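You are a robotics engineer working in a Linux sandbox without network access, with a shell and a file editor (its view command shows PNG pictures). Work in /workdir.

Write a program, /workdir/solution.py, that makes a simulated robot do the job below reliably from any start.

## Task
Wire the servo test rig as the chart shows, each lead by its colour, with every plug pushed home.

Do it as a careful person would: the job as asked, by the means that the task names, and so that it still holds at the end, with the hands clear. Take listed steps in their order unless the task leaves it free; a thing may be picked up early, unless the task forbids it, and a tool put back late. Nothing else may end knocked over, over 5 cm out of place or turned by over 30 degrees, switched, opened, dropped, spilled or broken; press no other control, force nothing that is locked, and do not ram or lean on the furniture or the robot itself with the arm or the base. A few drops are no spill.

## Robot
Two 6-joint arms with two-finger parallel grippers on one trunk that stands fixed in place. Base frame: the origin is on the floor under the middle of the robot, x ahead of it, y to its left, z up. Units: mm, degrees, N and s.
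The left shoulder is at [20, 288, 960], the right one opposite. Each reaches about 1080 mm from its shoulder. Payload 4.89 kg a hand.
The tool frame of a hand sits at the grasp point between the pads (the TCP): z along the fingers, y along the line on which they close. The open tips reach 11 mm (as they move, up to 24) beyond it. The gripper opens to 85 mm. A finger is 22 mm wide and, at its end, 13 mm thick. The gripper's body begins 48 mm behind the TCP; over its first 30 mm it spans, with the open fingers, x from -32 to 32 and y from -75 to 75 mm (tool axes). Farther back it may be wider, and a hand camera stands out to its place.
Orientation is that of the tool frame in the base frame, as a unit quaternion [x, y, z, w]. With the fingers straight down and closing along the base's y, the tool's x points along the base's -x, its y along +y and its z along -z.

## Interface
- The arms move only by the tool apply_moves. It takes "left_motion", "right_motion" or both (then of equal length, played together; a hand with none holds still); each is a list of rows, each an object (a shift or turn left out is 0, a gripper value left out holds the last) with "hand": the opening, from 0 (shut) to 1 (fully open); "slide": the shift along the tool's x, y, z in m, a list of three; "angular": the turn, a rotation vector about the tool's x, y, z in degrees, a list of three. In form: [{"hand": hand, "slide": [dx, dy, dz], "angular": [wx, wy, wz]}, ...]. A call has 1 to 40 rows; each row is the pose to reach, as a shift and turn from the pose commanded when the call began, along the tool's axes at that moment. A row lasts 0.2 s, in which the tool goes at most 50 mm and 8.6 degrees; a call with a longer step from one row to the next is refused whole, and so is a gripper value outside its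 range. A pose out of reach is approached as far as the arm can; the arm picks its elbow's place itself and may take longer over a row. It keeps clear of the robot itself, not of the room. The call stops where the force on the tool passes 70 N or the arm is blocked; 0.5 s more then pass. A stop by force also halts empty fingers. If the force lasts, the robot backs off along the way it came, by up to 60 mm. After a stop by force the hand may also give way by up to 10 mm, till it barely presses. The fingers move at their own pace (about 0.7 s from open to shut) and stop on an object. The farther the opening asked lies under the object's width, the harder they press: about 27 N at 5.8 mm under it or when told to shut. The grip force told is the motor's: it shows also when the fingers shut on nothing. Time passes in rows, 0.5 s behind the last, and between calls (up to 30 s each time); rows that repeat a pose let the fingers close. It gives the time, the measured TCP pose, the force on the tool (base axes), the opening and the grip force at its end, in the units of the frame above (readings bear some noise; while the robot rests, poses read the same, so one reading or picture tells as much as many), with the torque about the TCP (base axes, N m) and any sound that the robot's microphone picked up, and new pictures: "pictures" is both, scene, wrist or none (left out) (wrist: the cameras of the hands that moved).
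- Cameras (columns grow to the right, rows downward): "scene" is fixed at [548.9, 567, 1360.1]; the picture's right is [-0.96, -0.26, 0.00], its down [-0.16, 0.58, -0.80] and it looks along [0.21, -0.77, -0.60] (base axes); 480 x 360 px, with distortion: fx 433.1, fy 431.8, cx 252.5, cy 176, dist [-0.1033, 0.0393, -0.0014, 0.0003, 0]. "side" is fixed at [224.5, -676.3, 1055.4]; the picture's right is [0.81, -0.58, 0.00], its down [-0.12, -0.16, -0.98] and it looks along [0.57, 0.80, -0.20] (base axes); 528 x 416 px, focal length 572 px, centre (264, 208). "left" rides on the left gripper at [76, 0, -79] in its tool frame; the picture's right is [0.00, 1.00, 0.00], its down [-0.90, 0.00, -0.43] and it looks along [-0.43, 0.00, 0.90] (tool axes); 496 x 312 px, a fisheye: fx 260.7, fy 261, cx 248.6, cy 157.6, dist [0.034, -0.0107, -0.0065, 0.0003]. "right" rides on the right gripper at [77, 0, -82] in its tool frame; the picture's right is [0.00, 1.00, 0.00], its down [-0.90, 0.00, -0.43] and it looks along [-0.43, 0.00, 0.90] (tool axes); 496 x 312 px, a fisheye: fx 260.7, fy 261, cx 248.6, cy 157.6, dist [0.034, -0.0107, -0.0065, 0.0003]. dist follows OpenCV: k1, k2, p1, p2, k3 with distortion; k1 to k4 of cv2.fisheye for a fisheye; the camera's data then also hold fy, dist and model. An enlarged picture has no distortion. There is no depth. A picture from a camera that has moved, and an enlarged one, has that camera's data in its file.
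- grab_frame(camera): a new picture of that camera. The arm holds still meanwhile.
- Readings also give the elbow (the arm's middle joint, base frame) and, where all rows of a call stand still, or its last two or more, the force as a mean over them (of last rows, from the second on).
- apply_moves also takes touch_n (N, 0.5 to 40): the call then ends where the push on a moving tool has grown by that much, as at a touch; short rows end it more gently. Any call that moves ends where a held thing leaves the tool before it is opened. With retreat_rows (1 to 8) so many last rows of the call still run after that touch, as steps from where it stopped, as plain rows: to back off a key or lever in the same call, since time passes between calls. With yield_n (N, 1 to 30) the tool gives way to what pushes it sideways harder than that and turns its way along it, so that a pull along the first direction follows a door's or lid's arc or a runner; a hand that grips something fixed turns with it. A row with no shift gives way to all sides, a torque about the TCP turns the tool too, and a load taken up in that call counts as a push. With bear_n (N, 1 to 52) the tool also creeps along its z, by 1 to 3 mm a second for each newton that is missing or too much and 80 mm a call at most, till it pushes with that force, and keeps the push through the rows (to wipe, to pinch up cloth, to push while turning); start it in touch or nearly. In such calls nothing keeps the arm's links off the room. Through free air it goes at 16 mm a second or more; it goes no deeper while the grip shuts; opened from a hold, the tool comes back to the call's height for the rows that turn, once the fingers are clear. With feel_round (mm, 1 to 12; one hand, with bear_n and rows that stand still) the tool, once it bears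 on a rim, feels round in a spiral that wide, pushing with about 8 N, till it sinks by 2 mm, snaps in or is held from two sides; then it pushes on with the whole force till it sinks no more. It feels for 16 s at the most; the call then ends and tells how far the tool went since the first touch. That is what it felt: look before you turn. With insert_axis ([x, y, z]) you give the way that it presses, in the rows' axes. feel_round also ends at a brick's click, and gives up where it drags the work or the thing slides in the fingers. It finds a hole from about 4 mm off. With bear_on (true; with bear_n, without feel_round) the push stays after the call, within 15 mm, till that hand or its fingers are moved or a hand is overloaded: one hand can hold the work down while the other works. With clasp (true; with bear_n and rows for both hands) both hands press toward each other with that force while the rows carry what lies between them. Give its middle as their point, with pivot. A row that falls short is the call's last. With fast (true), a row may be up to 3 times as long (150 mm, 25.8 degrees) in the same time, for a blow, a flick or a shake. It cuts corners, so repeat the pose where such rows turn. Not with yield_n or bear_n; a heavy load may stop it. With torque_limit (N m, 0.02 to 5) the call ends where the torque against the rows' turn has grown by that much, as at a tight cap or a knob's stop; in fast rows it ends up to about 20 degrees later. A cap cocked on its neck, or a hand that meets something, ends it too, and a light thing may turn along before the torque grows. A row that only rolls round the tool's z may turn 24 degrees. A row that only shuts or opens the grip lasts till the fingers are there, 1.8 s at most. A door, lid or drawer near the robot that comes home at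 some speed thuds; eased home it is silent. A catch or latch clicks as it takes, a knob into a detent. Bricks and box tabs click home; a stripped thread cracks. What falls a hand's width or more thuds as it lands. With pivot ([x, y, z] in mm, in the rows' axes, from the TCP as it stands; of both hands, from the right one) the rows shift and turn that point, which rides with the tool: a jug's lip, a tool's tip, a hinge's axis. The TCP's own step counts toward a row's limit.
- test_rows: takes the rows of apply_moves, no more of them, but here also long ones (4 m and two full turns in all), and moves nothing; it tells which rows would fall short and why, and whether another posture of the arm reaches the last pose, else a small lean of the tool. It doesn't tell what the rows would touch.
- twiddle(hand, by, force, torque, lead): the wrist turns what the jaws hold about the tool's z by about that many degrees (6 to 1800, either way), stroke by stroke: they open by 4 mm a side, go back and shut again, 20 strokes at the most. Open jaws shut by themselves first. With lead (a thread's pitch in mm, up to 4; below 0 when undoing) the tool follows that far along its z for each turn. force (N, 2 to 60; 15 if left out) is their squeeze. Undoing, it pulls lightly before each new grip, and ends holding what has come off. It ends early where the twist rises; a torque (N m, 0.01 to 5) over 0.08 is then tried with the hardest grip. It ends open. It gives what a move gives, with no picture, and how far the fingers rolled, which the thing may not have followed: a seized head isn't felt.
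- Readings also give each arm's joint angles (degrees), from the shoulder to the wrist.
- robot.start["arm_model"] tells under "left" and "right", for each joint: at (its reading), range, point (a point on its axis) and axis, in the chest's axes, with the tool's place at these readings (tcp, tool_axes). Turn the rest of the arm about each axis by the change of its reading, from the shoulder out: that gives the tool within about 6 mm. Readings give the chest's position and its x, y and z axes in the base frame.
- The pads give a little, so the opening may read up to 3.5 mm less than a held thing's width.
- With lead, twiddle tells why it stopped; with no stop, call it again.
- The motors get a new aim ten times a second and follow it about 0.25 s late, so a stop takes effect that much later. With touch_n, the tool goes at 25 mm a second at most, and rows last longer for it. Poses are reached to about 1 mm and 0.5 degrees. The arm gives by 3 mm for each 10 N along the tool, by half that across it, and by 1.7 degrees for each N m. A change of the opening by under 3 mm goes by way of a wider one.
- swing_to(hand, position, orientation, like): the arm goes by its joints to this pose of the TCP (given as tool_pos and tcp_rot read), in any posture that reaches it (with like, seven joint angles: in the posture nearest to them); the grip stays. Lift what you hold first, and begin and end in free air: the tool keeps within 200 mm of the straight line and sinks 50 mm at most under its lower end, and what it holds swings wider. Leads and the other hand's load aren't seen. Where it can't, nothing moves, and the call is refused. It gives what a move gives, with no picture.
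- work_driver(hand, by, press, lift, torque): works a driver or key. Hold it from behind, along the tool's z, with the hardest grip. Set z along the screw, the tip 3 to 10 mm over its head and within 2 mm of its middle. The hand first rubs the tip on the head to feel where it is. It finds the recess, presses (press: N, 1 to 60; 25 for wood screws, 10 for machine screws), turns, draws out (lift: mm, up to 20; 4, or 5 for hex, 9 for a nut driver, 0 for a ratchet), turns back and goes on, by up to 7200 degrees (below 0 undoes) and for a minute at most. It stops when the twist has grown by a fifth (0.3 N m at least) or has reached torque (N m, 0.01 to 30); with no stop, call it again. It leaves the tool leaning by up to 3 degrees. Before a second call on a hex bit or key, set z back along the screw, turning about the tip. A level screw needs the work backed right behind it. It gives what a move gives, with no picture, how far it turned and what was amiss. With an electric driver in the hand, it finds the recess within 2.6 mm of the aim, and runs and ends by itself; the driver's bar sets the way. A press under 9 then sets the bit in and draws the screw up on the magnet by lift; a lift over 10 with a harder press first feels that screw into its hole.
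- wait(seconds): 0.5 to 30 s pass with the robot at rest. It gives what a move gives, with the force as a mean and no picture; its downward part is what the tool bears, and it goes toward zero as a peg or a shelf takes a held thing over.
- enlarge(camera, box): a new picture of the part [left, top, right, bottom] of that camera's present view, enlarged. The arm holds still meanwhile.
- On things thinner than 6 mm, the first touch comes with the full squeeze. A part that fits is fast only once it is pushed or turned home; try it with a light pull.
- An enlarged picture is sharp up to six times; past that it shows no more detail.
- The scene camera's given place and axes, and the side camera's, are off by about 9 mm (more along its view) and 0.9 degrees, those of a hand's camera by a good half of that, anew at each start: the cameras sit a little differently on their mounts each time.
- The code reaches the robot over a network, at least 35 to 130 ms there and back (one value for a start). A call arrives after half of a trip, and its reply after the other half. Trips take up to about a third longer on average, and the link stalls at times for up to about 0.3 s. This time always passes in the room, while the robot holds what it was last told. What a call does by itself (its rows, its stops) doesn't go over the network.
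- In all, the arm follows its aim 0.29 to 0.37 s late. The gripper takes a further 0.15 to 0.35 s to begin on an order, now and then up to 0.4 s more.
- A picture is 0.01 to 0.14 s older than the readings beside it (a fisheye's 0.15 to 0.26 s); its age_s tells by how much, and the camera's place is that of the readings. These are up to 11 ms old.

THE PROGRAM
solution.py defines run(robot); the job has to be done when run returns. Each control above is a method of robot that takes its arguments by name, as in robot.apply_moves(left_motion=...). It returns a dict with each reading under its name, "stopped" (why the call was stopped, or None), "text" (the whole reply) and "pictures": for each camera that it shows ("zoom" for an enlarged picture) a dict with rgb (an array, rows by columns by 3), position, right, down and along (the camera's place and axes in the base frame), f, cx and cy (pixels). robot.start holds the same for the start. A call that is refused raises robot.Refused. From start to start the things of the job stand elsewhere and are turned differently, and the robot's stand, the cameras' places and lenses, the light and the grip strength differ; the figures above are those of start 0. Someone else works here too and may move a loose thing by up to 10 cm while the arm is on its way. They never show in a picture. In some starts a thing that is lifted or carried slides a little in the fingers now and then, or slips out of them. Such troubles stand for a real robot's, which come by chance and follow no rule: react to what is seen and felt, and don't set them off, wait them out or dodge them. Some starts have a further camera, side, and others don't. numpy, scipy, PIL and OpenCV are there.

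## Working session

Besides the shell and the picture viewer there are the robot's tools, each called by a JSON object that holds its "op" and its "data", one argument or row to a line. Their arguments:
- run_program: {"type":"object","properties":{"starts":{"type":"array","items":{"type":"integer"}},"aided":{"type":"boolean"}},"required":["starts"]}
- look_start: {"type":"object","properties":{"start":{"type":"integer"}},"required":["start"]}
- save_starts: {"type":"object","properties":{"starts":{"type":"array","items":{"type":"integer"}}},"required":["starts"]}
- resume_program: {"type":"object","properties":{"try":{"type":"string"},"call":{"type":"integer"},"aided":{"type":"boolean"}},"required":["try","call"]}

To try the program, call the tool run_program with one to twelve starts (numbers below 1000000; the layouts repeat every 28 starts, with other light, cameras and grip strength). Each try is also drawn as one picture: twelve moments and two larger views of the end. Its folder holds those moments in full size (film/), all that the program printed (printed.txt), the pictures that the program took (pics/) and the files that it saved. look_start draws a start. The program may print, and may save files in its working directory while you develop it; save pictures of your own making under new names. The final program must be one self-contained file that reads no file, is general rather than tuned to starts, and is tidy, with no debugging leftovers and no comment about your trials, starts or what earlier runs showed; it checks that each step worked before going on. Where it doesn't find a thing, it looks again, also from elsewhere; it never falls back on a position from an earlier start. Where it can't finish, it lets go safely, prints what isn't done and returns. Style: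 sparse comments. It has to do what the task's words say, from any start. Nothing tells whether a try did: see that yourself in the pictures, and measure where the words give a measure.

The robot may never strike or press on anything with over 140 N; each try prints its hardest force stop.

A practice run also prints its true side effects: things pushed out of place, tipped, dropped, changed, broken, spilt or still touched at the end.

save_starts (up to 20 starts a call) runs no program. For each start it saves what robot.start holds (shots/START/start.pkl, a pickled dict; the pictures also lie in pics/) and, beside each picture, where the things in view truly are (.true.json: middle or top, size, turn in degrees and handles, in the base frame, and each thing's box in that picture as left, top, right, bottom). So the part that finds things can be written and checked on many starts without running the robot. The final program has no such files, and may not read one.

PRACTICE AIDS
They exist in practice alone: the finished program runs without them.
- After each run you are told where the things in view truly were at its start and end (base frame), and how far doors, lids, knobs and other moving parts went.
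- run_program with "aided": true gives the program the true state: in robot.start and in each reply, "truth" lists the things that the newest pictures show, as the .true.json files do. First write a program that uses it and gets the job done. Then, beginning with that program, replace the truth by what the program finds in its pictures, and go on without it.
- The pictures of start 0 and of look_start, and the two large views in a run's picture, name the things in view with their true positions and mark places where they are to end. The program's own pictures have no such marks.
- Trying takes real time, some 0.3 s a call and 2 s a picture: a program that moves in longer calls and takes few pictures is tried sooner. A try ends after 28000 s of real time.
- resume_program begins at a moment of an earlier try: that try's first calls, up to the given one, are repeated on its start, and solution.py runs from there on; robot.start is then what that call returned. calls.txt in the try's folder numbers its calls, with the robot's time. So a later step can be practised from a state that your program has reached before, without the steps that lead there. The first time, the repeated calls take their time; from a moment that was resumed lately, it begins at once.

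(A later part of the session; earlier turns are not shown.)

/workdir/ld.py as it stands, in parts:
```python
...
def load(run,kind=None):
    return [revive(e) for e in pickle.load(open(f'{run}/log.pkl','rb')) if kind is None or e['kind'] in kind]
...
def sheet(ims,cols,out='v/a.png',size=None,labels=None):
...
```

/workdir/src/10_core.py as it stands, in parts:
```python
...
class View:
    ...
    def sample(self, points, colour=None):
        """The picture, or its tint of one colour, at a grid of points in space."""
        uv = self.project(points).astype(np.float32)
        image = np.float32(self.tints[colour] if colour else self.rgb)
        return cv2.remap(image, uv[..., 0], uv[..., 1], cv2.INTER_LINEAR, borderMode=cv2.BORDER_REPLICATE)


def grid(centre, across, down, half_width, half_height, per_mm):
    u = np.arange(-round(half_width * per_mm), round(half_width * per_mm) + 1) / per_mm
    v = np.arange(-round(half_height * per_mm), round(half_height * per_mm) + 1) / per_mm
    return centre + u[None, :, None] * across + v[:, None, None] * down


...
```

```bash
cd /workdir && cat src/60_job.py src/70_run.py
```

```text
# ---------------------------------------------------------------- the job

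def shift(x=0.0, y=0.0, z=0.0):
    return Pose([x, y, z], np.eye(3))


def tips_at(point, axes):
    return Pose(point - FINGER_REACH * axes[:, 2], axes)


class Job:
    def __init__(self, robot):
        self.robot = robot
        self.hands = self.left, self.right = Hand(robot, "left"), Hand(robot, "right")
        self.rig, self.colours, self.home = None, {}, set()
        self.tries, self.failures, self.doubts = Counter(), Counter(), Counter()
        self.phantoms, self.fruitless = [], 0

    def take(self, hand):
        """Gives the bench to one hand."""
        for other in self.hands:
            if other is not hand:
                other.park()
        return hand

    def hand_for(self, socket):
        return self.left if SOCKETS[socket][1] > 0 else self.right

    def fly(self, hand, pose, opening):
        """To a pose above the leads, by way of a safe height."""
        height = self.rig.bench + 125
        above = pose.shifted(Z * max(0, height - pose.p[2]))
        self.take(hand).go(hand.rise(height), above, pose, opening=opening, rest=2)

    def prepare(self):
        self.rig = find_rig(self.hands)
        calibrate(self.rig, self.take(self.right), self.hands)
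        calibrate(self.rig, self.take(self.left), self.hands)
        wiring = read_chart(self.rig, self.left)
        self.colours = {socket: colour for colour, sockets in wiring.items() for socket in sockets}

    # ------------------------------------------------------------ finding plugs

    def spot(self, plan, colour, most):
        plugs = []
        for likeness, pose in plan.plugs(colour, most):
            pose, fit = fit_plug([plan.view], colour, pose, (4, 4, 1, 4, 4, 10.0))
            if likeness * fit > 0.33 and self.rig.pose.inverse()(pose.p)[0] < -13:
                plugs.append(Plug(colour, pose, plan, likeness * fit))
        return plugs

    def survey(self, parts, offset):
        """The loose plugs on the bench."""
        rig, found = self.rig, []
        wanted = {colour for socket, colour in self.colours.items() if socket not in self.home}
        for hand in sorted(self.hands, key=lambda hand: -hand.pose.p[0]):
            low, high = (-75, BENCH_LEFT) if hand is self.left else (BENCH_RIGHT, 20)
            half = np.array([BENCH_DEPTH, high - low]) / 2 / parts
            length, width = half + (25 if parts > 1 else -3)
            for row, column in product(range(1, 2 * parts, 2), repeat=2):
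                middle = rig.pose([-row * half[0], low + column * half[1], BODY[2] / 2 - SOCKET_HEIGHT])
                pose = self.overhead(hand, middle + np.multiply(offset, (1, hand.sign, 1)))
                if pose:
                    self.fly(hand, pose, FULL_OPENING)
                    view = hand.look([middle + (a * length, b * width, 0) for a, b in product((-1, 1), repeat=2)])
                    plan = Plan(view, middle, length, width)
                    found += [plug for colour in wanted for plug in self.spot(plan, colour, 3)]
        plugs = []
        for plug in sorted(found, key=lambda plug: -plug.score):
            same = [other.pose.p for other in plugs if other.colour == plug.colour]
            taken = same + [place for colour, place in self.phantoms if colour == plug.colour]
            if len(same) < 2 and all(np.linalg.norm(place - plug.pose.p) > 13 for place in taken):
                plugs.append(plug)
        for plug in plugs:
            plug.weigh_room(plugs)
        return plugs

    def assign(self, plugs):
        """Gives the plugs their sockets, left to left, and drops those that are one too many."""
        for colour in SHAPES:
            free = sorted(s for s in self.colours if self.colours[s] == colour and s not in self.home)
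            ends = [plug for plug in plugs if plug.colour == colour][:len(free)]
            if len(ends) == 2:
                ahead = ends[0].pose.R[:, 0] + ends[1].pose.R[:, 0] + 0.5 * X
                ends.sort(key=lambda plug: np.cross(plug.pose.p, ahead)[2])
            elif ends:
                free.sort(key=lambda socket: np.linalg.norm(self.rig.socket(socket).p - ends[0].pose.p))
            for plug, socket in zip(ends, free):
                plug.socket = socket
        return [plug for plug in plugs if plug.socket is not None]

    def loop(self, colour):
        """Roughly where a lead will lie once both its plugs are in."""
        high, low = (SOCKETS[s][1] for s in sorted(self.colours) if self.colours[s] == colour)
        radius = (high - low) / 2
        depth = 35 + (CABLE_LENGTH - np.pi * radius) / 2
        points = [(-x, y, 0) for x in np.arange(20, depth, 5) for y in (low, high)]
        points += [(-depth - radius * np.sin(t), low + radius * (1 + np.cos(t)), 0) for t in np.linspace(0, np.pi, 30)]
        return self.rig.pose(points)

    def choose(self, plugs):
        """The plug that is easiest to take and whose lead will bury the fewest others."""
        def stuck(plug):
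            return plug.hemmed or not self.rig.easy(plug.pose)

        def cost(plug):
            mates = [other for other in plugs if other.colour == plug.colour and other is not plug]
            total = 6 * stuck(plug) + 1.5 * self.failures[plug.socket] + 0.5 * self.tries[plug.socket] + 10 * max(0, 0.55 - plug.score)
            if any(self.colours[socket] == plug.colour for socket in self.home):
                return total - 3
            loop = self.loop(plug.colour)
            for other in plugs:
                if other.colour != plug.colour:
                    gap = np.linalg.norm((loop - other.pose.p)[:, :2], axis=1).min()
                    # Near the sockets the cable hangs high, in the fingers' way.
                    weight = np.interp(self.rig.pose.inverse()(other.pose.p)[0], [-110, -60], [1.5, 5])
                    total += weight * np.clip((40 - gap) / 25, 0, 1)
            for mate in mates:
                side = np.sign(SOCKETS[plug.socket][1] - SOCKETS[mate.socket][1])
                apart = side * (self.rig.socket(plug.socket).p[1] - mate.pose.p[1])
                total += 2 * stuck(mate) - 0.01 * min(apart, 120)
            return total + 3 * (not mates)

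        return min(plugs, key=cost)

    def overhead(self, hand, point):
        """The pose nearest to `point` from which the hand can look down; None if it reaches none."""
        poses = (Pose(point - back * X, stance(0, lean)) for back, lean in ((0, 0), (20, 5), (45, 12), (75, 20)))
        return next((pose for pose in poses if hand.reaches(pose)), None)

    def examine(self, hand, plug, plugs):
        """The same plug, seen from near by and above."""
        middle = np.append((plug.pose.p - 25 * X - 25 * plug.pose.R[:, 0])[:2], self.rig.bench + BODY[2] / 2)
        for offset in ((0, 0, 150), (-25, 25, 150), (20, -25, 140)):
            pose = self.overhead(hand, plug.pose.p + offset)
            if pose is None:
                continue
            self.fly(hand, pose, FULL_OPENING)
            view = hand.look([middle + (a, b, 0) for a in (-85, 85) for b in (-95, 95)])
            for near in self.spot(Plan(view, middle, 110, 120), plug.colour, 2):
                if np.linalg.norm(near.pose.p - plug.pose.p) < 14:
                    near.socket = plug.socket
                    near.weigh_room([other for other in plugs if other is not plug])
                    return near
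        self.phantoms.append((plug.colour, plug.pose.p))
        raise Trouble(f"no {plug.colour} plug is where one was seen")

    # ------------------------------------------------------------ handling plugs

    def tow(self, hand, plug):
        """Draws a plug out into the open by its cable; False if there is no way to."""
        planned = plan_tow(plug, self.rig)
        if planned is None:
            return False
        pinch, end = planned
        yaw = wrap(2 * pinch.yaw) / 2 if abs(pinch.yaw) > 105 else pinch.yaw
        down = tips_at(np.append(pinch.p[:2], self.rig.bench + 0.3), stance(yaw, 0))
        last = np.clip(yaw + wrap(end.yaw - pinch.yaw), -105, 105)
        drawn = tips_at(np.append(end.p[:2], self.rig.bench + 5.5), stance(last, 0))
        if not hand.reaches(down, drawn):
            hand = self.right if hand is self.left else self.left
        self.fly(hand, down.shifted(45 * Z), 15)
        hand.settle(down.shifted(18 * Z), 0.8)
        hand.move(down, step=2, touch_n=4, rest=1)
        if hand.pose.p[2] > down.p[2] + 3:
            raise Trouble(f"something lies on the {plug.colour} cable")
        hand.move(opening=0, rest=2)
        if hand.width < 0.8:
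            raise Trouble(f"the {plug.colour} cable was missed")
        hand.move(hand.pose.shifted(5 * Z), step=3)
        hand.move(drawn, step=3, touch_n=3, rest=1)
        hand.move(hand.pose.shifted(-3 * Z), step=2, touch_n=3)
        self.let_go(hand, 14)
        return True

    def let_go(self, hand, opening):
        hand.move(opening=opening, rest=2)
        hand.move(hand.pose.shifted(65 * Z), step=12, rest=1)

    def grip_pose(self, pose, clearance):
        """The tool pose that holds a plug by its flanks, the tips that far above the bench."""
        pitch = np.degrees(np.arcsin(pose.R[2, 0]))
        axes = stance(pose.yaw, LEAN + pitch)
        tips = pose([-3.5, 0, -1.7])
        tips[2] = max(tips[2], self.rig.bench + clearance + abs(axes[2, 0]) * FINGER_WIDTH / 2)
        return tips_at(tips, axes)

    def locate(self, hand, plug):
        """A plug's exact pose, from a second and closer picture."""
        views = [plug.plan.view, hand.look(plug.pose.p, 36)]
        sight = plug.pose.p - views[0].pose.p

        def raised_by(height):
            rise = self.rig.bench + BODY[2] / 2 + height - plug.pose.p[2]
            return level(plug.pose).shifted(sight * rise / sight[2])

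        sliding, free, reaches = (3, 3, 0.01, 0.01, 0.01, 3), (3, 3, 3, 8, 8, 5), (2.5, 1.5, 1)
        flat, flat_fit = best_fit(views, plug.colour, [raised_by(0) @ shift(x) for x in (0, -3, 3)], sliding, reaches)
        if flat_fit < 0.8:
            raised, fit = best_fit(views, plug.colour, map(raised_by, (3, 7, 12)), free, reaches)
            if fit > max(flat_fit + 0.22, 0.7) and raised.p[2] > flat.p[2] + 1.5:
                return raised
        if flat_fit < 0.55:
            raise Trouble(f"the {plug.colour} plug is not clearly seen")
        return level(fit_plug(views[1:], plug.colour, flat, sliding, (2, 1))[0])

    def pick(self, hand, plug):
        """Takes a plug; returns its pose in the tool frame."""
        clearance, opening = (4.8, 22) if plug.crowded else (1.8, 26)
        self.fly(hand, self.grip_pose(plug.pose, clearance).shifted(70 * Z), opening)
        pose = self.locate(hand, plug)
        grip = self.grip_pose(pose, clearance)
        hand.go(grip.shifted(18 * Z), step=15)
        hand.settle(grip.shifted(18 * Z))
        hand.move(grip, step=3, touch_n=5, rest=1)
        if hand.pose.p[2] > grip.p[2] + 2:
            raise Trouble(f"the fingers met something beside the {plug.colour} plug")
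        hand.move(opening=0, rest=2)
        if not 15.0 < hand.width < 16.55:
            raise Trouble(f"the {plug.colour} plug is not held by its flanks")
        return Pose(hand.pose.inverse()(pose.p) * (1, 0, 1), stance().T)

    def slip(self, hand, colour, held):
        """How far the plug is seen to be off its place in the fingers; None if it is not seen."""
        pose = hand.pose @ held
        seen, fit = best_fit([hand.look(pose.p, 26)], colour, [pose @ shift(x) for x in (0, -3.5, 3.5, -7, 7)],
                             (2, 1, 0.01, 0.5, 4, 0.5), (2, 1.2, 0.8), False)
        change = pose.inverse() @ seen
        return abs(change.p[0]) + max(0, abs(rotvec(change.R)[1]) - 4) / 2 if fit > 0.5 else None

    def carry(self, hand, plug, held):
        """Brings the held plug before its socket."""
        start, socket = hand.pose, self.rig.socket(plug.socket)
        back = start.shifted(2 * Z - (20 if plug.nose_caught else 4) * (start @ held).R[:, 0])
        lifted = back.shifted(Z * (socket.p[2] + 16 - (back @ held).p[2]))
        before = socket @ shift(-FRONT - plug.nose - 14) @ held.inverse()
        over = before.shifted(16 * Z - 8 * socket.R[:, 0])
        try:
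            hand.go(back, lifted, step=8)
            hand.go(over, before, step=8, touch_n=4, rest=1)
            if hand.width < 14:
                raise Trouble(f"the {plug.colour} plug has slipped out of the fingers")
            slip = self.slip(hand, plug.colour, held)
            if slip is None or slip > 2.5:
                # A grip that looks off time after time is tried by feel.
                self.doubts[plug.socket] += 1
                if self.doubts[plug.socket] % 3:
                    raise Trouble(f"the {plug.colour} plug does not sit right in the fingers")
            hand.settle(before.shifted(11 * socket.R[:, 0]), 0.4)
        except Trouble:
            if hand.width > 8:
                hand.move(hand.pose.shifted(Z * max(0, lifted.p[2] - hand.pose.p[2])), lifted, step=10)
                hand.move(back, step=4, touch_n=3)
            raise

    def push_home(self, hand, held, socket, nose):
        """Pushes the held plug in until it snaps; feels for the hole if it has to."""
        def at(gap):
            return self.rig.socket(socket) @ shift(-FRONT - gap) @ held.inverse()

        def gap():
            return (at(0).p - hand.pose.p) @ self.rig.pose.R[:, 0]

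        reply = hand.move(at(-3.5), step=1.5, touch_n=22, rest=1)
        if "snap" in reply["text"] or gap() < 1.5:
            return True
        hand.move(at(nose + 2), step=3)
        axis = list(hand.pose.R.T @ self.rig.pose.R[:, 0])
        reply = hand.move(bear_n=20, feel_round=4, insert_axis=axis, rest=2)
        return "snap" in reply["text"] or gap() < 1.5

    def plug_in(self, hand, plug):
        held = self.pick(hand, plug)
        self.carry(hand, plug, held)
        socket = self.rig.socket(plug.socket)
        if not self.push_home(hand, held, plug.socket, plug.nose):
            away = socket @ shift(-70, 0, 4) @ held.inverse()
            hand.move(away, step=6)
            hand.move(away.shifted(-26 * Z), step=3, touch_n=3)
            raise Trouble(f"the {plug.colour} plug did not go into {SOCKETS[plug.socket][0]}")
        self.let_go(hand, 24)
        if not self.check(plug.socket, hand):
            raise Trouble(f"the {plug.colour} plug did not stay in {SOCKETS[plug.socket][0]}")

    # ------------------------------------------------------------ plugs in their sockets

    def gap(self, hand, socket):
        """How far the plug in a socket stands off the face; None if none is seen there."""
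        colour, seated = self.colours[socket], self.rig.socket(socket) @ shift(-FRONT)
        above = self.grip_pose(seated, 0).shifted(65 * Z)
        if np.linalg.norm(hand.pose.p - above.p) > 8:
            self.fly(hand, above, 24)
        pose, fit = best_fit([hand.look(seated.p, 34)], colour, [seated @ shift(-x) for x in (0, 3, 6, 9)],
                             (2, 1, 0.05, 1, 1, 1.5), (2, 1.2, 0.8))
        return -seated.inverse()(pose.p)[0] if fit > 0.55 else None

    def check(self, socket, hand=None):
        """Looks whether a socket's plug is home, and pushes it again if it stands out."""
        hand = hand or self.hand_for(socket)
        self.home.discard(socket)
        gap = self.gap(hand, socket)
        for allowed in (0.75, 1.2):
            if gap is None or gap < allowed:
                break
            pose = self.rig.socket(socket) @ shift(-FRONT - gap)
            grip = self.grip_pose(pose, 0)
            hand.go(grip.shifted(22 * Z), step=12, opening=24)
            hand.settle(grip.shifted(22 * Z))
            hand.go(grip, step=3, touch_n=5, rest=1)
            hand.move(opening=0, rest=2)
            hand.move(hand.pose.shifted((gap + 3.5) * pose.R[:, 0]), step=1, touch_n=18, rest=1)
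            self.let_go(hand, 24)
            gap = self.gap(hand, socket)
        if gap is not None and gap < 1.5:
            self.home.add(socket)
        return socket in self.home

    # ------------------------------------------------------------ all together

    def advance(self, plugs):
        """Seats the best of the loose plugs, or frees it first."""
        plug = self.choose(plugs)
        socket, hand = plug.socket, self.hand_for(plug.socket)
        seated = self.grip_pose(self.rig.socket(socket) @ shift(-FRONT), 0)
        able = [hand for hand in sorted(self.hands, key=lambda other: other is not hand)
                if hand.reaches(self.grip_pose(plug.pose, 2), self.grip_pose(plug.pose, 72), seated)]
        hand = able[0] if able else min(self.hands, key=lambda hand: abs(plug.pose.p[1] - 300 * hand.sign))
        tries, failures = self.tries[socket], self.failures[socket]
        self.tries[socket] += 1
        self.failures[socket] += 1
        plug = self.examine(hand, plug, plugs)
        possible = able and self.rig.easy(plug.pose)
        if (not possible or plug.hemmed and tries % 4 < 3 or failures >= 3) and self.tow(hand, plug):
            self.failures[socket] = 0
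        elif possible:
            self.plug_in(hand, plug)
            self.failures[socket] = 0

    def release(self):
        for hand in self.hands:
            if self.rig and hand.pose.p[2] < self.rig.bench + 100:
                self.let_go(hand, min(max(hand.width + 7, 14), FULL_OPENING))

    def step(self):
        """Looks over the bench and deals with one plug."""
        plugs = self.survey(*SURVEYS[self.fruitless])
        for colour in SHAPES:
            home = [socket for socket in self.home if self.colours[socket] == colour]
            if len(home) + sum(plug.colour == colour and plug.score > 0.55 for plug in plugs) > 2:
                for socket in home:
                    self.check(socket)
        plugs = self.assign(plugs)
        if plugs:
            self.fruitless = 0
            self.advance(plugs)
            return
        self.fruitless += 1
        self.phantoms.clear()
        for socket in sorted(set(self.colours) - self.home):
            self.check(socket)

    def work(self):
        for _ in range(MOST_ROUNDS):
            try:
                if len(self.home) == len(self.colours) and all([self.check(socket) for socket in sorted(self.home)]):
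                    return
                if self.fruitless == len(SURVEYS):
                    return
                self.step()
            except (Trouble, self.robot.Refused) as trouble:
                print(f"Trying again: {trouble}.")
                self.release()


def run(robot):
    job = Job(robot)
    try:
        job.prepare()
        job.work()
    except (Trouble, robot.Refused) as trouble:
        print(f"Stopped: {trouble}.")
    job.release()
    for hand in job.hands:
        hand.park()
    for socket, colour in job.colours.items():
        if socket not in job.home:
            print(f"Not done: the {colour} lead is not in {SOCKETS[socket][0]}.")
```

```bash
cd /workdir && cat dev_log.py dev_hooks.py ld.py rep.sh mk.sh; ls runs | tail -30
```

```text
# ---- dev harness
import pickle, time, traceback
np.set_printoptions(precision=1, suppress=True, linewidth=200)
LOG=[]
class Spy:
    def __init__(s,r): s.r=r; s.start=r.start; s.Refused=r.Refused; s.truth=r.start.get('truth'); s.n=0; s.t=0
    def __getattr__(s,k):
        f=getattr(s.r,k)
        def g(**kw):
            o=f(**kw); s.n+=1; s.t=o.get('time',s.t)
            if o.get('pictures'): s.truth=o.get('truth')
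            h=[l for l in o['text'].split('\n') if l.startswith('heard')]
            if h: print('   [%d]'%s.n,h)
            return o
        return g
def plain(v):
    if isinstance(v,View): return dict(T='View',picture=v.picture,pose=plain(v.pose))
    if isinstance(v,Pose): return dict(T='Pose',p=v.p,R=v.R)
    if isinstance(v,(list,tuple)): return [plain(a) for a in v]
    if isinstance(v,dict): return {k:plain(a) for k,a in v.items()}
    return v
def note(kind,**kw): LOG.append(plain(dict(kw,kind=kind)))
def dump(): pickle.dump(LOG,open('log.pkl','wb'))

import builtins,sys
OUT=open('out.txt','w')
def print(*a,**k): builtins.print(*a,file=OUT,flush=True)

# ---- dev hooks (log only; the truth never reaches the program)
def true_plugs(truth):
    out=[]
    for t in truth or []:
        if t['name'].endswith('rig plug'):
            c=t['name'].split()[0]
            R=turn(Z,t['yaw']+90)@turn(Y,t['tilt']-90)
            out.append(dict(colour=c,pose=Pose(np.array(t['centre'])+R[:,0]*((12-NOSES[SHAPES[c]])/2-0.85),R),t=t))
    return out
def terr(robot,c,P):
    ts=[q for q in true_plugs(robot.truth) if q['colour']==c]
    if not ts: return ''
    q=min(ts,key=lambda q:np.linalg.norm(q['pose'].p-P.p)); d=P.inverse()@q['pose']
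    return 'true%s yaw%+.0f tilt%d'%(d.p,wrap(q['pose'].yaw-P.yaw),q['t']['tilt'])
CTX=['']
def hook(cls,name,after=None,before=None):
    f=getattr(cls,name)
    def g(s,*a,**k):
        CTX.append(name)
        if before: before(s,*a,**k)
        try: r=f(s,*a,**k)
        finally: CTX.pop()
        if after: after(s,r,*a,**k)
        return r
    setattr(cls,name,g)
def T(r): return '[%d t=%.0f]'%(r.n,r.t)
def a_look(h,v,*a,**k): note(CTX[-1],view=v,truth=h.robot.truth,tool=h.pose,side=h.side,n=h.robot.n,width=h.width,rig=JOB[0].rig.pose if JOB[0].rig else None)
JOB=[None]
_look=Hand.look
def look2(h,*a,**k):
    v=_look(h,*a,**k); a_look(h,v); return v
Hand.look=look2
def pd(p): return '%s(%d,%d|%d s%.2f%s%s%s)'%(p.colour[0],*(p.pose.p-JOB[0].rig.pose.p)[:2],p.pose.yaw,p.score,' HEM' if p.hemmed else '',' cr' if p.crowded else '',' nose' if p.nose_caught else '')
def a_move(h,r,*path,**k):
    if r['stopped'] or k.get('touch_n',0)>=15 or k.get('opening')==0 or 'feel_round' in k:
        print('     %s %s %s F%s w%.1f %s %s'%(CTX[-1],T(h.robot),h.pose.p-JOB[0].rig.pose.p if JOB[0].rig else '',h.force,h.width,str(r['stopped'])[:70] if r['stopped'] else '','FEEL' if 'feel_round' in k else ''))
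_move=Hand.move
def move2(h,*path,**k):
    r=_move(h,*path,**k); a_move(h,r,*path,**k); return r
Hand.move=move2
hook(Job,'prepare',before=lambda s:JOB.__setitem__(0,s),after=lambda s,r:print('RIG',s.rig.pose.p,round(s.rig.pose.yaw,2),s.left.mount_error,s.right.mount_error,s.colours,T(s.robot)))
hook(Job,'survey',after=lambda s,r,*a:print('survey',T(s.robot),' '.join(pd(p) for p in r)))
def a_exam(s,r,h,*a):
    print('  examine',T(s.robot),h.side,pd(r),'->',SOCKETS[r.socket][0],terr(s.robot,r.colour,r.pose)); LOG[-1].update(plain(dict(colour=r.colour,pose=r.pose,clutter=r.clutter,origin=r.plan.points[0,0])))
hook(Job,'examine',after=a_exam)
hook(Job,'tow',after=lambda s,r,*a:print('   tow',r))
_pt=plan_tow
def plan_tow(plug,rig):
    r=_pt(plug,rig)
    if r: print('   plan_tow pinch',r[0].p-rig.pose.p,round(r[0].yaw),'end',r[1].p-rig.pose.p,round(r[1].yaw))
    LOG[-1].update(plain(dict(tow=r,cable=plug.cable()))); return r
def a_pick(s,r,h,p): print('   pick held',r.p,terr(s.robot,p.colour,h.pose@r))
hook(Job,'pick',after=a_pick)
hook(Job,'locate',after=lambda s,r,h,p:(LOG[-1].update(kind='pick'),r.R[2,2]<0.99999 and print('   RAISED',r.p[2]-s.rig.bench,r.R[2])))
def a_slip(s,r,h,c,held): print('   slip',r if r is None else round(r,1),terr(s.robot,c,h.pose@held)); LOG[-1].update(plain(dict(colour=c,held=held)))
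hook(Job,'slip',after=a_slip)
def a_gap(s,r,h,k): print('   gap',SOCKETS[k][0],r if r is None else round(r,2),terr(s.robot,s.colours[k],s.rig.socket(k)@shift(-FRONT))); LOG[-1].update(dict(colour=s.colours[k],socket=k))
hook(Job,'gap',after=a_gap)
for n in ('carry','push_home','check','let_go'): hook(Job,n)
_rc=read_chart
def read_chart(*a):
    CTX.append('chart'); r=_rc(*a); CTX.pop(); return r
_run=run
def run(robot):
    robot=Spy(robot)
    try: _run(robot)
    except Exception: traceback.print_exc(file=OUT);OUT.flush();builtins.print('EXC')
    print('END',T(robot),sorted(JOB[0].home)); builtins.print('home',len(JOB[0].home),'setbacks',sum(JOB[0].tries.values())-8,'t',round(robot.t))
    dump()
import pickle,glob,numpy as np,cv2
exec(''.join(open(f).read() for f in sorted(glob.glob('/workdir/src/*.py'))))
np.set_printoptions(precision=1, suppress=True, linewidth=200)
def revive(v):
        if v.get('T')=='View': return View(v['picture'],revive(v['pose']))
        if v.get('T')=='Pose': return Pose(v['p'],v['R'])
        return {k:revive(a) for k,a in v.items()}
    if isinstance(v,list): return [revive(a) for a in v]
    return v
def load(run,kind=None):
    return [revive(e) for e in pickle.load(open(f'{run}/log.pkl','rb')) if kind is None or e['kind'] in kind]
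def true_plugs(truth):
    out=[]
    for t in truth or []:
        if t['name'].endswith('rig plug'):
            c=t['name'].split()[0]
            R=turn(Z,t['yaw']+90)@turn(Y,t['tilt']-90)
            out.append(dict(colour=c,pose=Pose(np.array(t['centre'])+R[:,0]*((12-NOSES[SHAPES[c]])/2-0.85),R),t=t))
    return out
def sheet(ims,cols,out='v/a.png',size=None,labels=None):
    T=[]
    for i,im in enumerate(ims):
        im=np.clip(im,0,255).astype(np.uint8)
        if im.ndim==2: im=np.dstack([im]*3)
        if size: im=cv2.resize(im,size if isinstance(size,tuple) else (size,size),interpolation=cv2.INTER_AREA)
        im=np.ascontiguousarray(im[:,:,::-1])
        if labels: cv2.putText(im,str(labels[i]),(3,14),0,0.45,(0,255,255),1)
        T.append(im)
    while len(T)%cols:T.append(T[0]*0)
    cv2.imwrite(out,np.vstack([np.hstack(T[j:j+cols]) for j in range(0,len(T),cols)]))
cd /workdir; for r in runs/$1_*; do echo "== $r $(tail -1 $r/out.txt) tows $(grep -c 'tow True' $r/out.txt)"; grep -E "Trying|pop|FEEL|RAISED|check|heard: [^s]|Error|Stopped|Not done|tow False" $r/out.txt | cut -c1-150; awk '/ slip /{ if ($2=="None" || $2>2.2) print }' $r/out.txt; done
cd /workdir; cat src/*.py dev_log.py dev_hooks.py > solution.py; python3 -c "import ast;ast.parse(open('solution.py').read())"; python3 -m pyflakes solution.py 2>/dev/null | head
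014_start16
014_start18
014_start20
014_start21
014_start8
014_start9
017_start1
017_start10
017_start11
017_start14
017_start17
017_start18
017_start2
017_start27
017_start3
017_start4
017_start5
017_start6
018_start14
018_start19
018_start22
018_start23
018_start25
018_start26
018_start27
018_start29
018_start35
018_start36
018_start37
018_start40
```

```bash
cd /workdir && cat runs/018_start40/out.txt | cut -c1-220 | sed -n 1,140p; ls runs/018_start40 runs/018_start40/film
```

```text
RIG [863.3 -30.2 772. ] -0.06 [-3.   0.1  0.9  0.2  0.4 -0.2] [-1.3 -0.9 -3.6  0.1 -0.2  0.3] {0: 'white', 2: 'white', 1: 'red', 3: 'red', 5: 'yellow', 6: 'yellow', 7: 'blue', 8: 'blue'} [39 t=65]
survey [46 t=76] r(-62,121|3 s0.89) w(-134,50|2 s0.87 HEM cr nose) b(-96,-197|-18 s0.85) b(-118,-262|-18 s0.84 cr) y(-126,-45|16 s0.82) y(-107,-109|17 s0.82) r(-58,53|2 s0.79) w(-138,119|3 s0.63 HEM cr nose)
  examine [51 t=80] right b(-96,-198|-18 s0.93) -> ELBOW OUT true[ 0.3 -0.3  0.5] yaw-1 tilt90
     pick [58 t=93] [-105.5 -194.    -2.3] F[-0.1  0.1 -0.4] w16.0  
   pick held [-4.6 -0.  23.3] true[ 0.3 -1.2  0. ] yaw-0 tilt90
   slip 0.4 true[0.4 0.5 0.5] yaw+0 tilt90
   [65] ['heard: snap']
     push_home [65 t=106] [ -21.4 -148.6   22. ] F[-13.8  -4.6   3.2] w16.0  
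   gap ELBOW OUT 0.06 true[-0.9  0.2  0. ] yaw+0 tilt90
survey [76 t=124] w(-134,50|3 s0.90 HEM cr nose) r(-62,121|2 s0.85) b(-113,-261|-45 s0.83) y(-127,-44|18 s0.80) r(-58,53|2 s0.79) w(-138,119|3 s0.66 HEM cr nose) y(-107,-109|16 s0.63 HEM cr)
  examine [83 t=134] right b(-112,-262|-44 s0.91) -> WRIST IN true[-0.4 -0.1  0.5] yaw-0 tilt90
     pick [90 t=146] [-119.7 -256.6   -1.9] F[-0.6  0.6  0.3] w15.9  
   pick held [-3.5  0.  23.4] true[-0.1  1.   0. ] yaw+1 tilt90
   slip 0.9 true[ 0.5 -0.1  0.5] yaw-0 tilt90
   [96] ['heard: snap']
     push_home [96 t=159] [ -20.2 -201.5   22.1] F[-12.6   0.8  -0.3] w15.9  
   gap WRIST IN 0.17 true[-0.9 -0.8  0. ] yaw+0 tilt90
survey [108 t=176] w(-134,50|2 s0.87 HEM cr nose) r(-62,121|2 s0.86) y(-127,-44|17 s0.82) y(-107,-109|16 s0.81 cr) r(-57,53|3 s0.79) w(-138,119|3 s0.64 HEM cr nose)
  examine [115 t=187] right y(-106,-109|17 s0.86 cr) -> ELBOW IN true[-0.  -0.6  0.2] yaw-0 tilt90
     pick [123 t=200] [-114.6 -113.8    1.7] F[0.1 0.  0.1] w15.8  
   pick held [-3.4  0.  27. ] true[-0.2  1.1  0. ] yaw-0 tilt90
   slip 0.4 true[-0.7 -0.1  0.2] yaw-0 tilt90
   [129] ['heard: snap']
     push_home [129 t=212] [ -20.3 -110.9   25.9] F[-12.1   0.6   1.9] w15.8  
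   gap ELBOW IN 0.14 true[-1.   0.2  0. ] yaw+0 tilt90
survey [141 t=229] r(-62,121|3 s0.88) w(-134,50|2 s0.88 HEM cr nose) y(-115,-29|45 s0.79) r(-58,53|2 s0.79) w(-138,119|3 s0.62 HEM cr nose)
  examine [147 t=239] right y(-115,-28|45 s0.89) -> CH 2 true[-0.2  0.4  0.4] yaw+0 tilt90
     pick [155 t=252] [-121.9  -35.7   -2.4] F[ 0.1 -0.8  0.2] w16.1  
   pick held [-4.9  0.  23.1] true[-0.4  0.7  0. ] yaw-0 tilt90
   slip 0.4 true[-0.8 -0.4  0.1] yaw-0 tilt91
   [162] ['heard: snap']
     push_home [162 t=265] [-21.2 -57.7  21.4] F[-13.1  -2.1   2. ] w16.1  
   gap CH 2 0.15 true[-0.   0.2  0. ] yaw+0 tilt90
survey [172 t=280] r(-61,121|2 s0.90) w(-134,50|3 s0.87 HEM cr nose) r(-57,53|2 s0.80) w(-138,119|3 s0.67 HEM cr nose)
  examine [178 t=286] left r(-58,53|3 s0.92) -> POWER true[-0.5 -0.4 -0.7] yaw-0 tilt90
     pick [186 t=298] [-68.   53.   -3.7] F[0.  0.2 0.1] w16.0  
   pick held [-4.6  0.  21.7] true[-0.1 -0.3  0. ] yaw-0 tilt90
   slip 0.7 true[-0.4  0.1 -0.3] yaw+0 tilt95
   [193] ['heard: snap']
     push_home [193 t=310] [-21.4  19.6  20.2] F[-12.4   5.5   3.2] w16.0  
   gap POWER 1.0 true[-1.6  0.2 -1. ] yaw+0 tilt93
     check [202 t=323] [-20.3  20.2  22.8] F[ 0.7 -3.1  0.3] w15.8  
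     check [203 t=325] [-19.9  19.9  23. ] F[-13.2   1.3   4.4] w15.8  
   gap POWER 0.43 true[-0.6  0.2 -1. ] yaw+0 tilt92
survey [214 t=340] w(-138,119|3 s0.95 cr) w(-134,51|3 s0.92) r(-60,121|17 s0.91)
  examine [222 t=352] left r(-60,121|16 s0.92) -> SUPPLY OUT true[-0.6  0.1  0.1] yaw+0 tilt90
     pick [230 t=364] [-69.1 118.1  -1.5] F[ 0.5 -0.1 -0.2] w16.0  
   pick held [-3.9  0.  23.8] true[-0.2  0.6  0. ] yaw+0 tilt90
   slip 0.3 true[0.  0.3 0.2] yaw+0 tilt90
   [237] ['heard: snap']
     push_home [237 t=376] [-20.5 122.5  22.5] F[-16.2   1.5   2. ] w16.0  
   gap SUPPLY OUT 0.37 true[-0.7  0.2  0. ] yaw+0 tilt90
survey [248 t=392] w(-137,119|2 s0.92 cr) w(-134,50|3 s0.89 HEM cr)
  examine [255 t=401] left w(-139,119|3 s0.88 cr) -> JOYSTICK OUT true[-0.3 -0.2 -0.2] yaw-0 tilt90
     pick [263 t=413] [-149.   117.6    1.2] F[ 0.2 -0.1 -0.8] w16.0  
   pick held [-4.6  0.  26.8] true[-0.7  1.   0. ] yaw-0 tilt90
   slip 0.5 true[-0.   0.3 -0.4] yaw-0 tilt90
   [270] ['heard: snap']
     push_home [270 t=428] [-21.3 192.2  25.8] F[-13.2  -0.6   2.7] w16.0  
   gap JOYSTICK OUT 0.23 true[-0.3  0.2  0. ] yaw+0 tilt90
survey [283 t=447] w(-134,51|1 s0.77 HEM cr)
  examine [289 t=455] left w(-134,51|2 s0.71 HEM cr) -> PAD true[-0.7 -0.3 -0.1] yaw-0 tilt90
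   plan_tow pinch [-168.9   51.3  -23.9] -13 end [-217.5   62.9  -23.9] -10
     tow [295 t=467] [-170.    50.5   -2.3] F[0.3 0.5 1.5] w15.0 stopped in row 10 (left hand): the force on the tool changed by as muc 
Trying again: something lies on the white cable.
survey [304 t=481] w(-130,48|134 s0.45 HEM cr nose)
  examine [310 t=489] left w(-131,49|-44 s0.70 HEM cr nose) -> PAD true[-0.9 -0.4  0.2] yaw+0 tilt90
   plan_tow pinch [-171.6  100.8  -24.2] -67 end [-234.1  132.5  -24.2] -36
     tow [317 t=503] [-171.2  101.7   -5.3] F[-0.6 -0.2  0.2] w2.3  
   tow True
survey [329 t=526] 
   gap PAD None true[ -0.3 134.2   0. ] yaw+0 tilt90
survey [341 t=548] 
   gap PAD None true[ -0.3 134.2   0. ] yaw+0 tilt90
survey [372 t=591] w(-77,-128|-6 s0.36 HEM cr)
Trying again: no white plug is where one was seen.
survey [390 t=611] 
   gap PAD None true[ -0.3 134.2   0. ] yaw+0 tilt90
survey [402 t=629] 
   gap PAD None true[ -0.3 134.2   0. ] yaw+0 tilt90
survey [433 t=672] w(-77,-129|-6 s0.36 HEM cr)
Trying again: no white plug is where one was seen.
survey [452 t=691] 
   gap PAD None true[ -0.3 134.2   0. ] yaw+0 tilt90
survey [462 t=708] 
   gap PAD None true[ -0.3 134.2   0. ] yaw+0 tilt90
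survey [495 t=753] w(-77,-129|-7 s0.33 HEM cr nose)
Trying again: no white plug is where one was seen.
survey [515 t=774] 
   gap PAD None true[ -0.3 134.2   0. ] yaw+0 tilt90
survey [525 t=790] 
   gap PAD None true[ -0.3 134.2   0. ] yaw+0 tilt90
survey [556 t=833] 
   gap PAD None true[ -0.3 134.2   0. ] yaw+0 tilt90
survey [587 t=876] w(-88,-129|9 s0.37 HEM cr nose) w(-124,-60|-1 s0.34 HEM cr nose)
Trying again: no white plug is where one was seen.
survey [607 t=898] 
   gap PAD None true[ -0.3 134.2   0. ] yaw+0 tilt90
survey [618 t=915] 
   gap PAD None true[ -0.3 134.2   0. ] yaw+0 tilt90
survey [650 t=959] w(-79,-129|-6 s0.38 HEM cr nose)
Trying again: no white plug is where one was seen.
survey [670 t=980] 
   gap PAD None true[ -0.3 134.2   0. ] yaw+0 tilt90
survey [679 t=995] 
   gap PAD None true[ -0.3 134.2   0. ] yaw+0 tilt90
survey [710 t=1037] w(-76,-129|-7 s0.35 HEM cr nose)
Trying again: no white plug is where one was seen.
survey [729 t=1058] 
   gap PAD None true[ -0.3 134.2   0. ] yaw+0 tilt90
survey [739 t=1073] 
   gap PAD None true[ -0.3 134.2   0. ] yaw+0 tilt90
survey [772 t=1119] w(-77,-129|-7 s0.37 HEM cr)
Trying again: no white plug is where one was seen.
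survey [792 t=1140] 
   gap PAD None true[ -0.3 134.2   0. ] yaw+0 tilt90
survey [802 t=1156] 
   gap PAD None true[ -0.3 134.2   0. ] yaw+0 tilt90
survey [831 t=1194] w(-78,-129|-7 s0.40 HEM cr)
  examine [839 t=1200] right w(-88,-129|-171 s0.34 HEM cr nose) -> PAD true[-125.  -301.6   57.4] yaw+171 tilt90
   tow False
survey [847 t=1212] 
   gap PAD None true[ -0.3 134.2   0. ] yaw+0 tilt90
survey [858 t=1230] 
   gap PAD None true[ -0.3 134.2   0. ] yaw+0 tilt90
survey [887 t=1270] w(-78,-129|-6 s0.37 HEM cr nose)
Trying again: no white plug is where one was seen.
survey [907 t=1291] 
   gap PAD None true[ -0.3 134.2   0. ] yaw+0 tilt90
survey [917 t=1308] 
   gap PAD None true[ -0.3 134.2   0. ] yaw+0 tilt90
survey [948 t=1350] w(-77,-129|-8 s0.39 HEM cr)
Trying again: no white plug is where one was seen.
survey [967 t=1371] 
   gap PAD None true[ -0.3 134.2   0. ] yaw+0 tilt90
survey [977 t=1387] 
   gap PAD None true[ -0.3 134.2   0. ] yaw+0 tilt90
survey [1010 t=1432] 
   gap PAD None true[ -0.3 134.2   0. ] yaw+0 tilt90
survey [1041 t=1475] w(-88,-129|8 s0.38 HEM cr nose) w(-118,-57|4 s0.35 HEM cr)
runs/018_start40:
calls.txt
film
film.png
log.pkl
out.txt
pics
printed.txt
solution.py

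runs/018_start40/film:
00_0s.png
01_51s.png
02_91s.png
03_153s.png
04_243s.png
05_378s.png
06_526s.png
07_724s.png
08_892s.png
09_1098s.png
10_1283s.png
11_1504s.png
```

View /workdir/runs/018_start40/film.png

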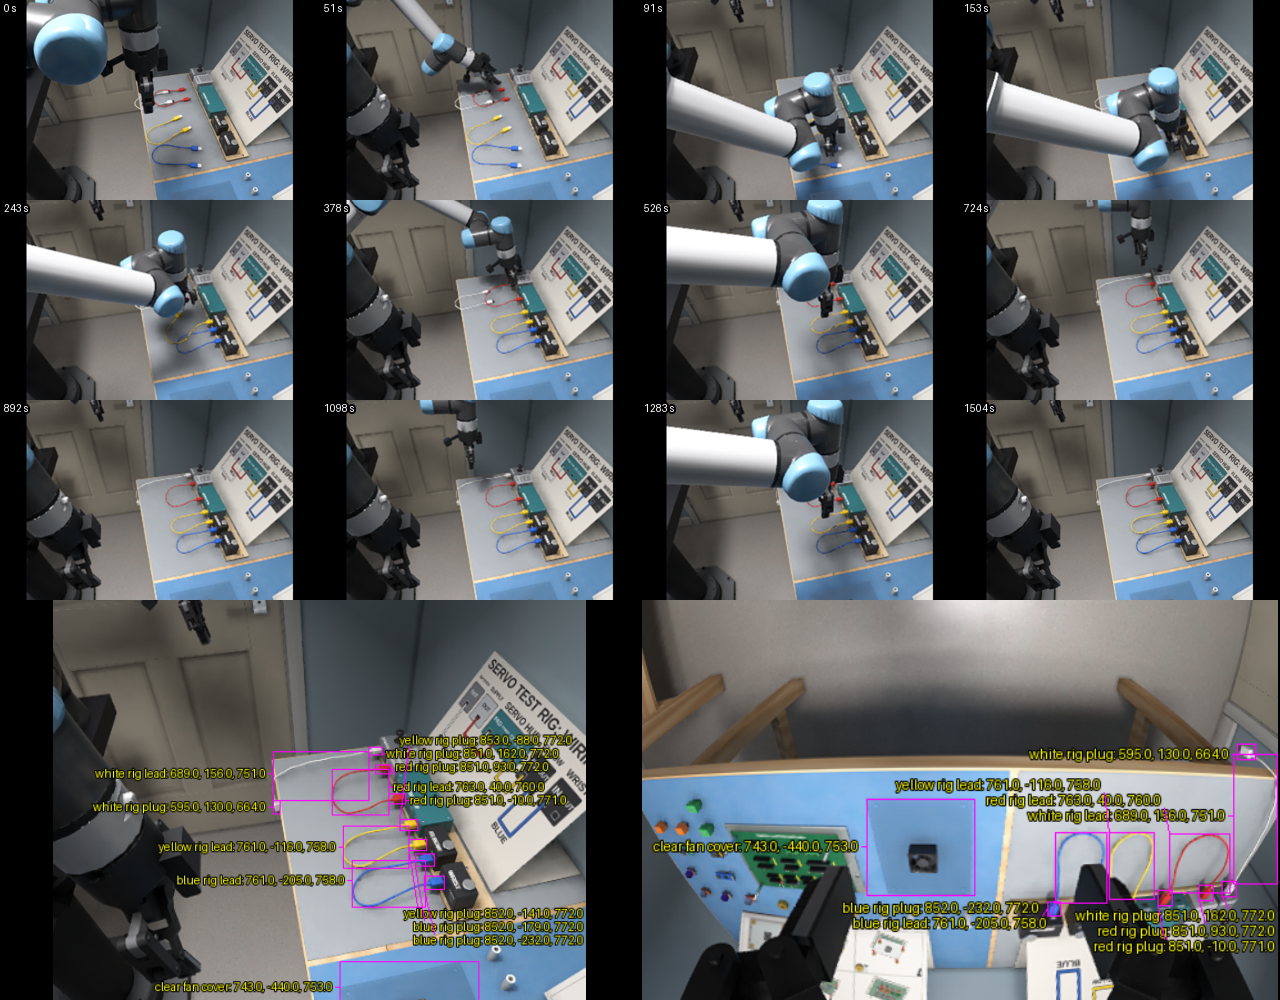

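```bash
cd /workdir && cat > t1.py <<'E'
import sys
from ld import *
run=sys.argv[1]; ns=[int(a) for a in sys.argv[2:]]
ims=[];lab=[]
for e in load(run,['examine','survey']):
    if not any(abs(e['n']-n)<=3 for n in ns): continue
    v=e['view']; rig=e['rig']
    c=rig([-135,60 if e['side']=='left' else -130,-28])
    g=grid(c,-Y,-X,190,150,2)
    im=np.ascontiguousarray(np.clip(v.sample(g),0,255).astype(np.uint8))
    def px(p):
        d=np.asarray(p)-c; return (int((-d[1]+190)*2),int((-d[0]+150)*2))
    for q in e.get('cable') or []: cv2.circle(im,px(q.p),2,(0,255,0),-1)
    if e.get('tow'):
        a,b=e['tow']; cv2.line(im,px(a.p),px(b.p),(255,0,255),1)
        for s in (-1,1):
            pts=[px(a([x,s*y,0])) for x,y in((-11,7.5),(11,7.5),(11,20),(-11,20))]; cv2.polylines(im,[np.int32(pts)],True,(255,0,255),1)
    ims.append(im);lab.append(f"{e['kind']} {e['n']} {e['side']}")
sheet(ims,2,labels=lab)
E
python3 t1.py runs/018_start40 283 289 310 325
```

```text
(no output)
```

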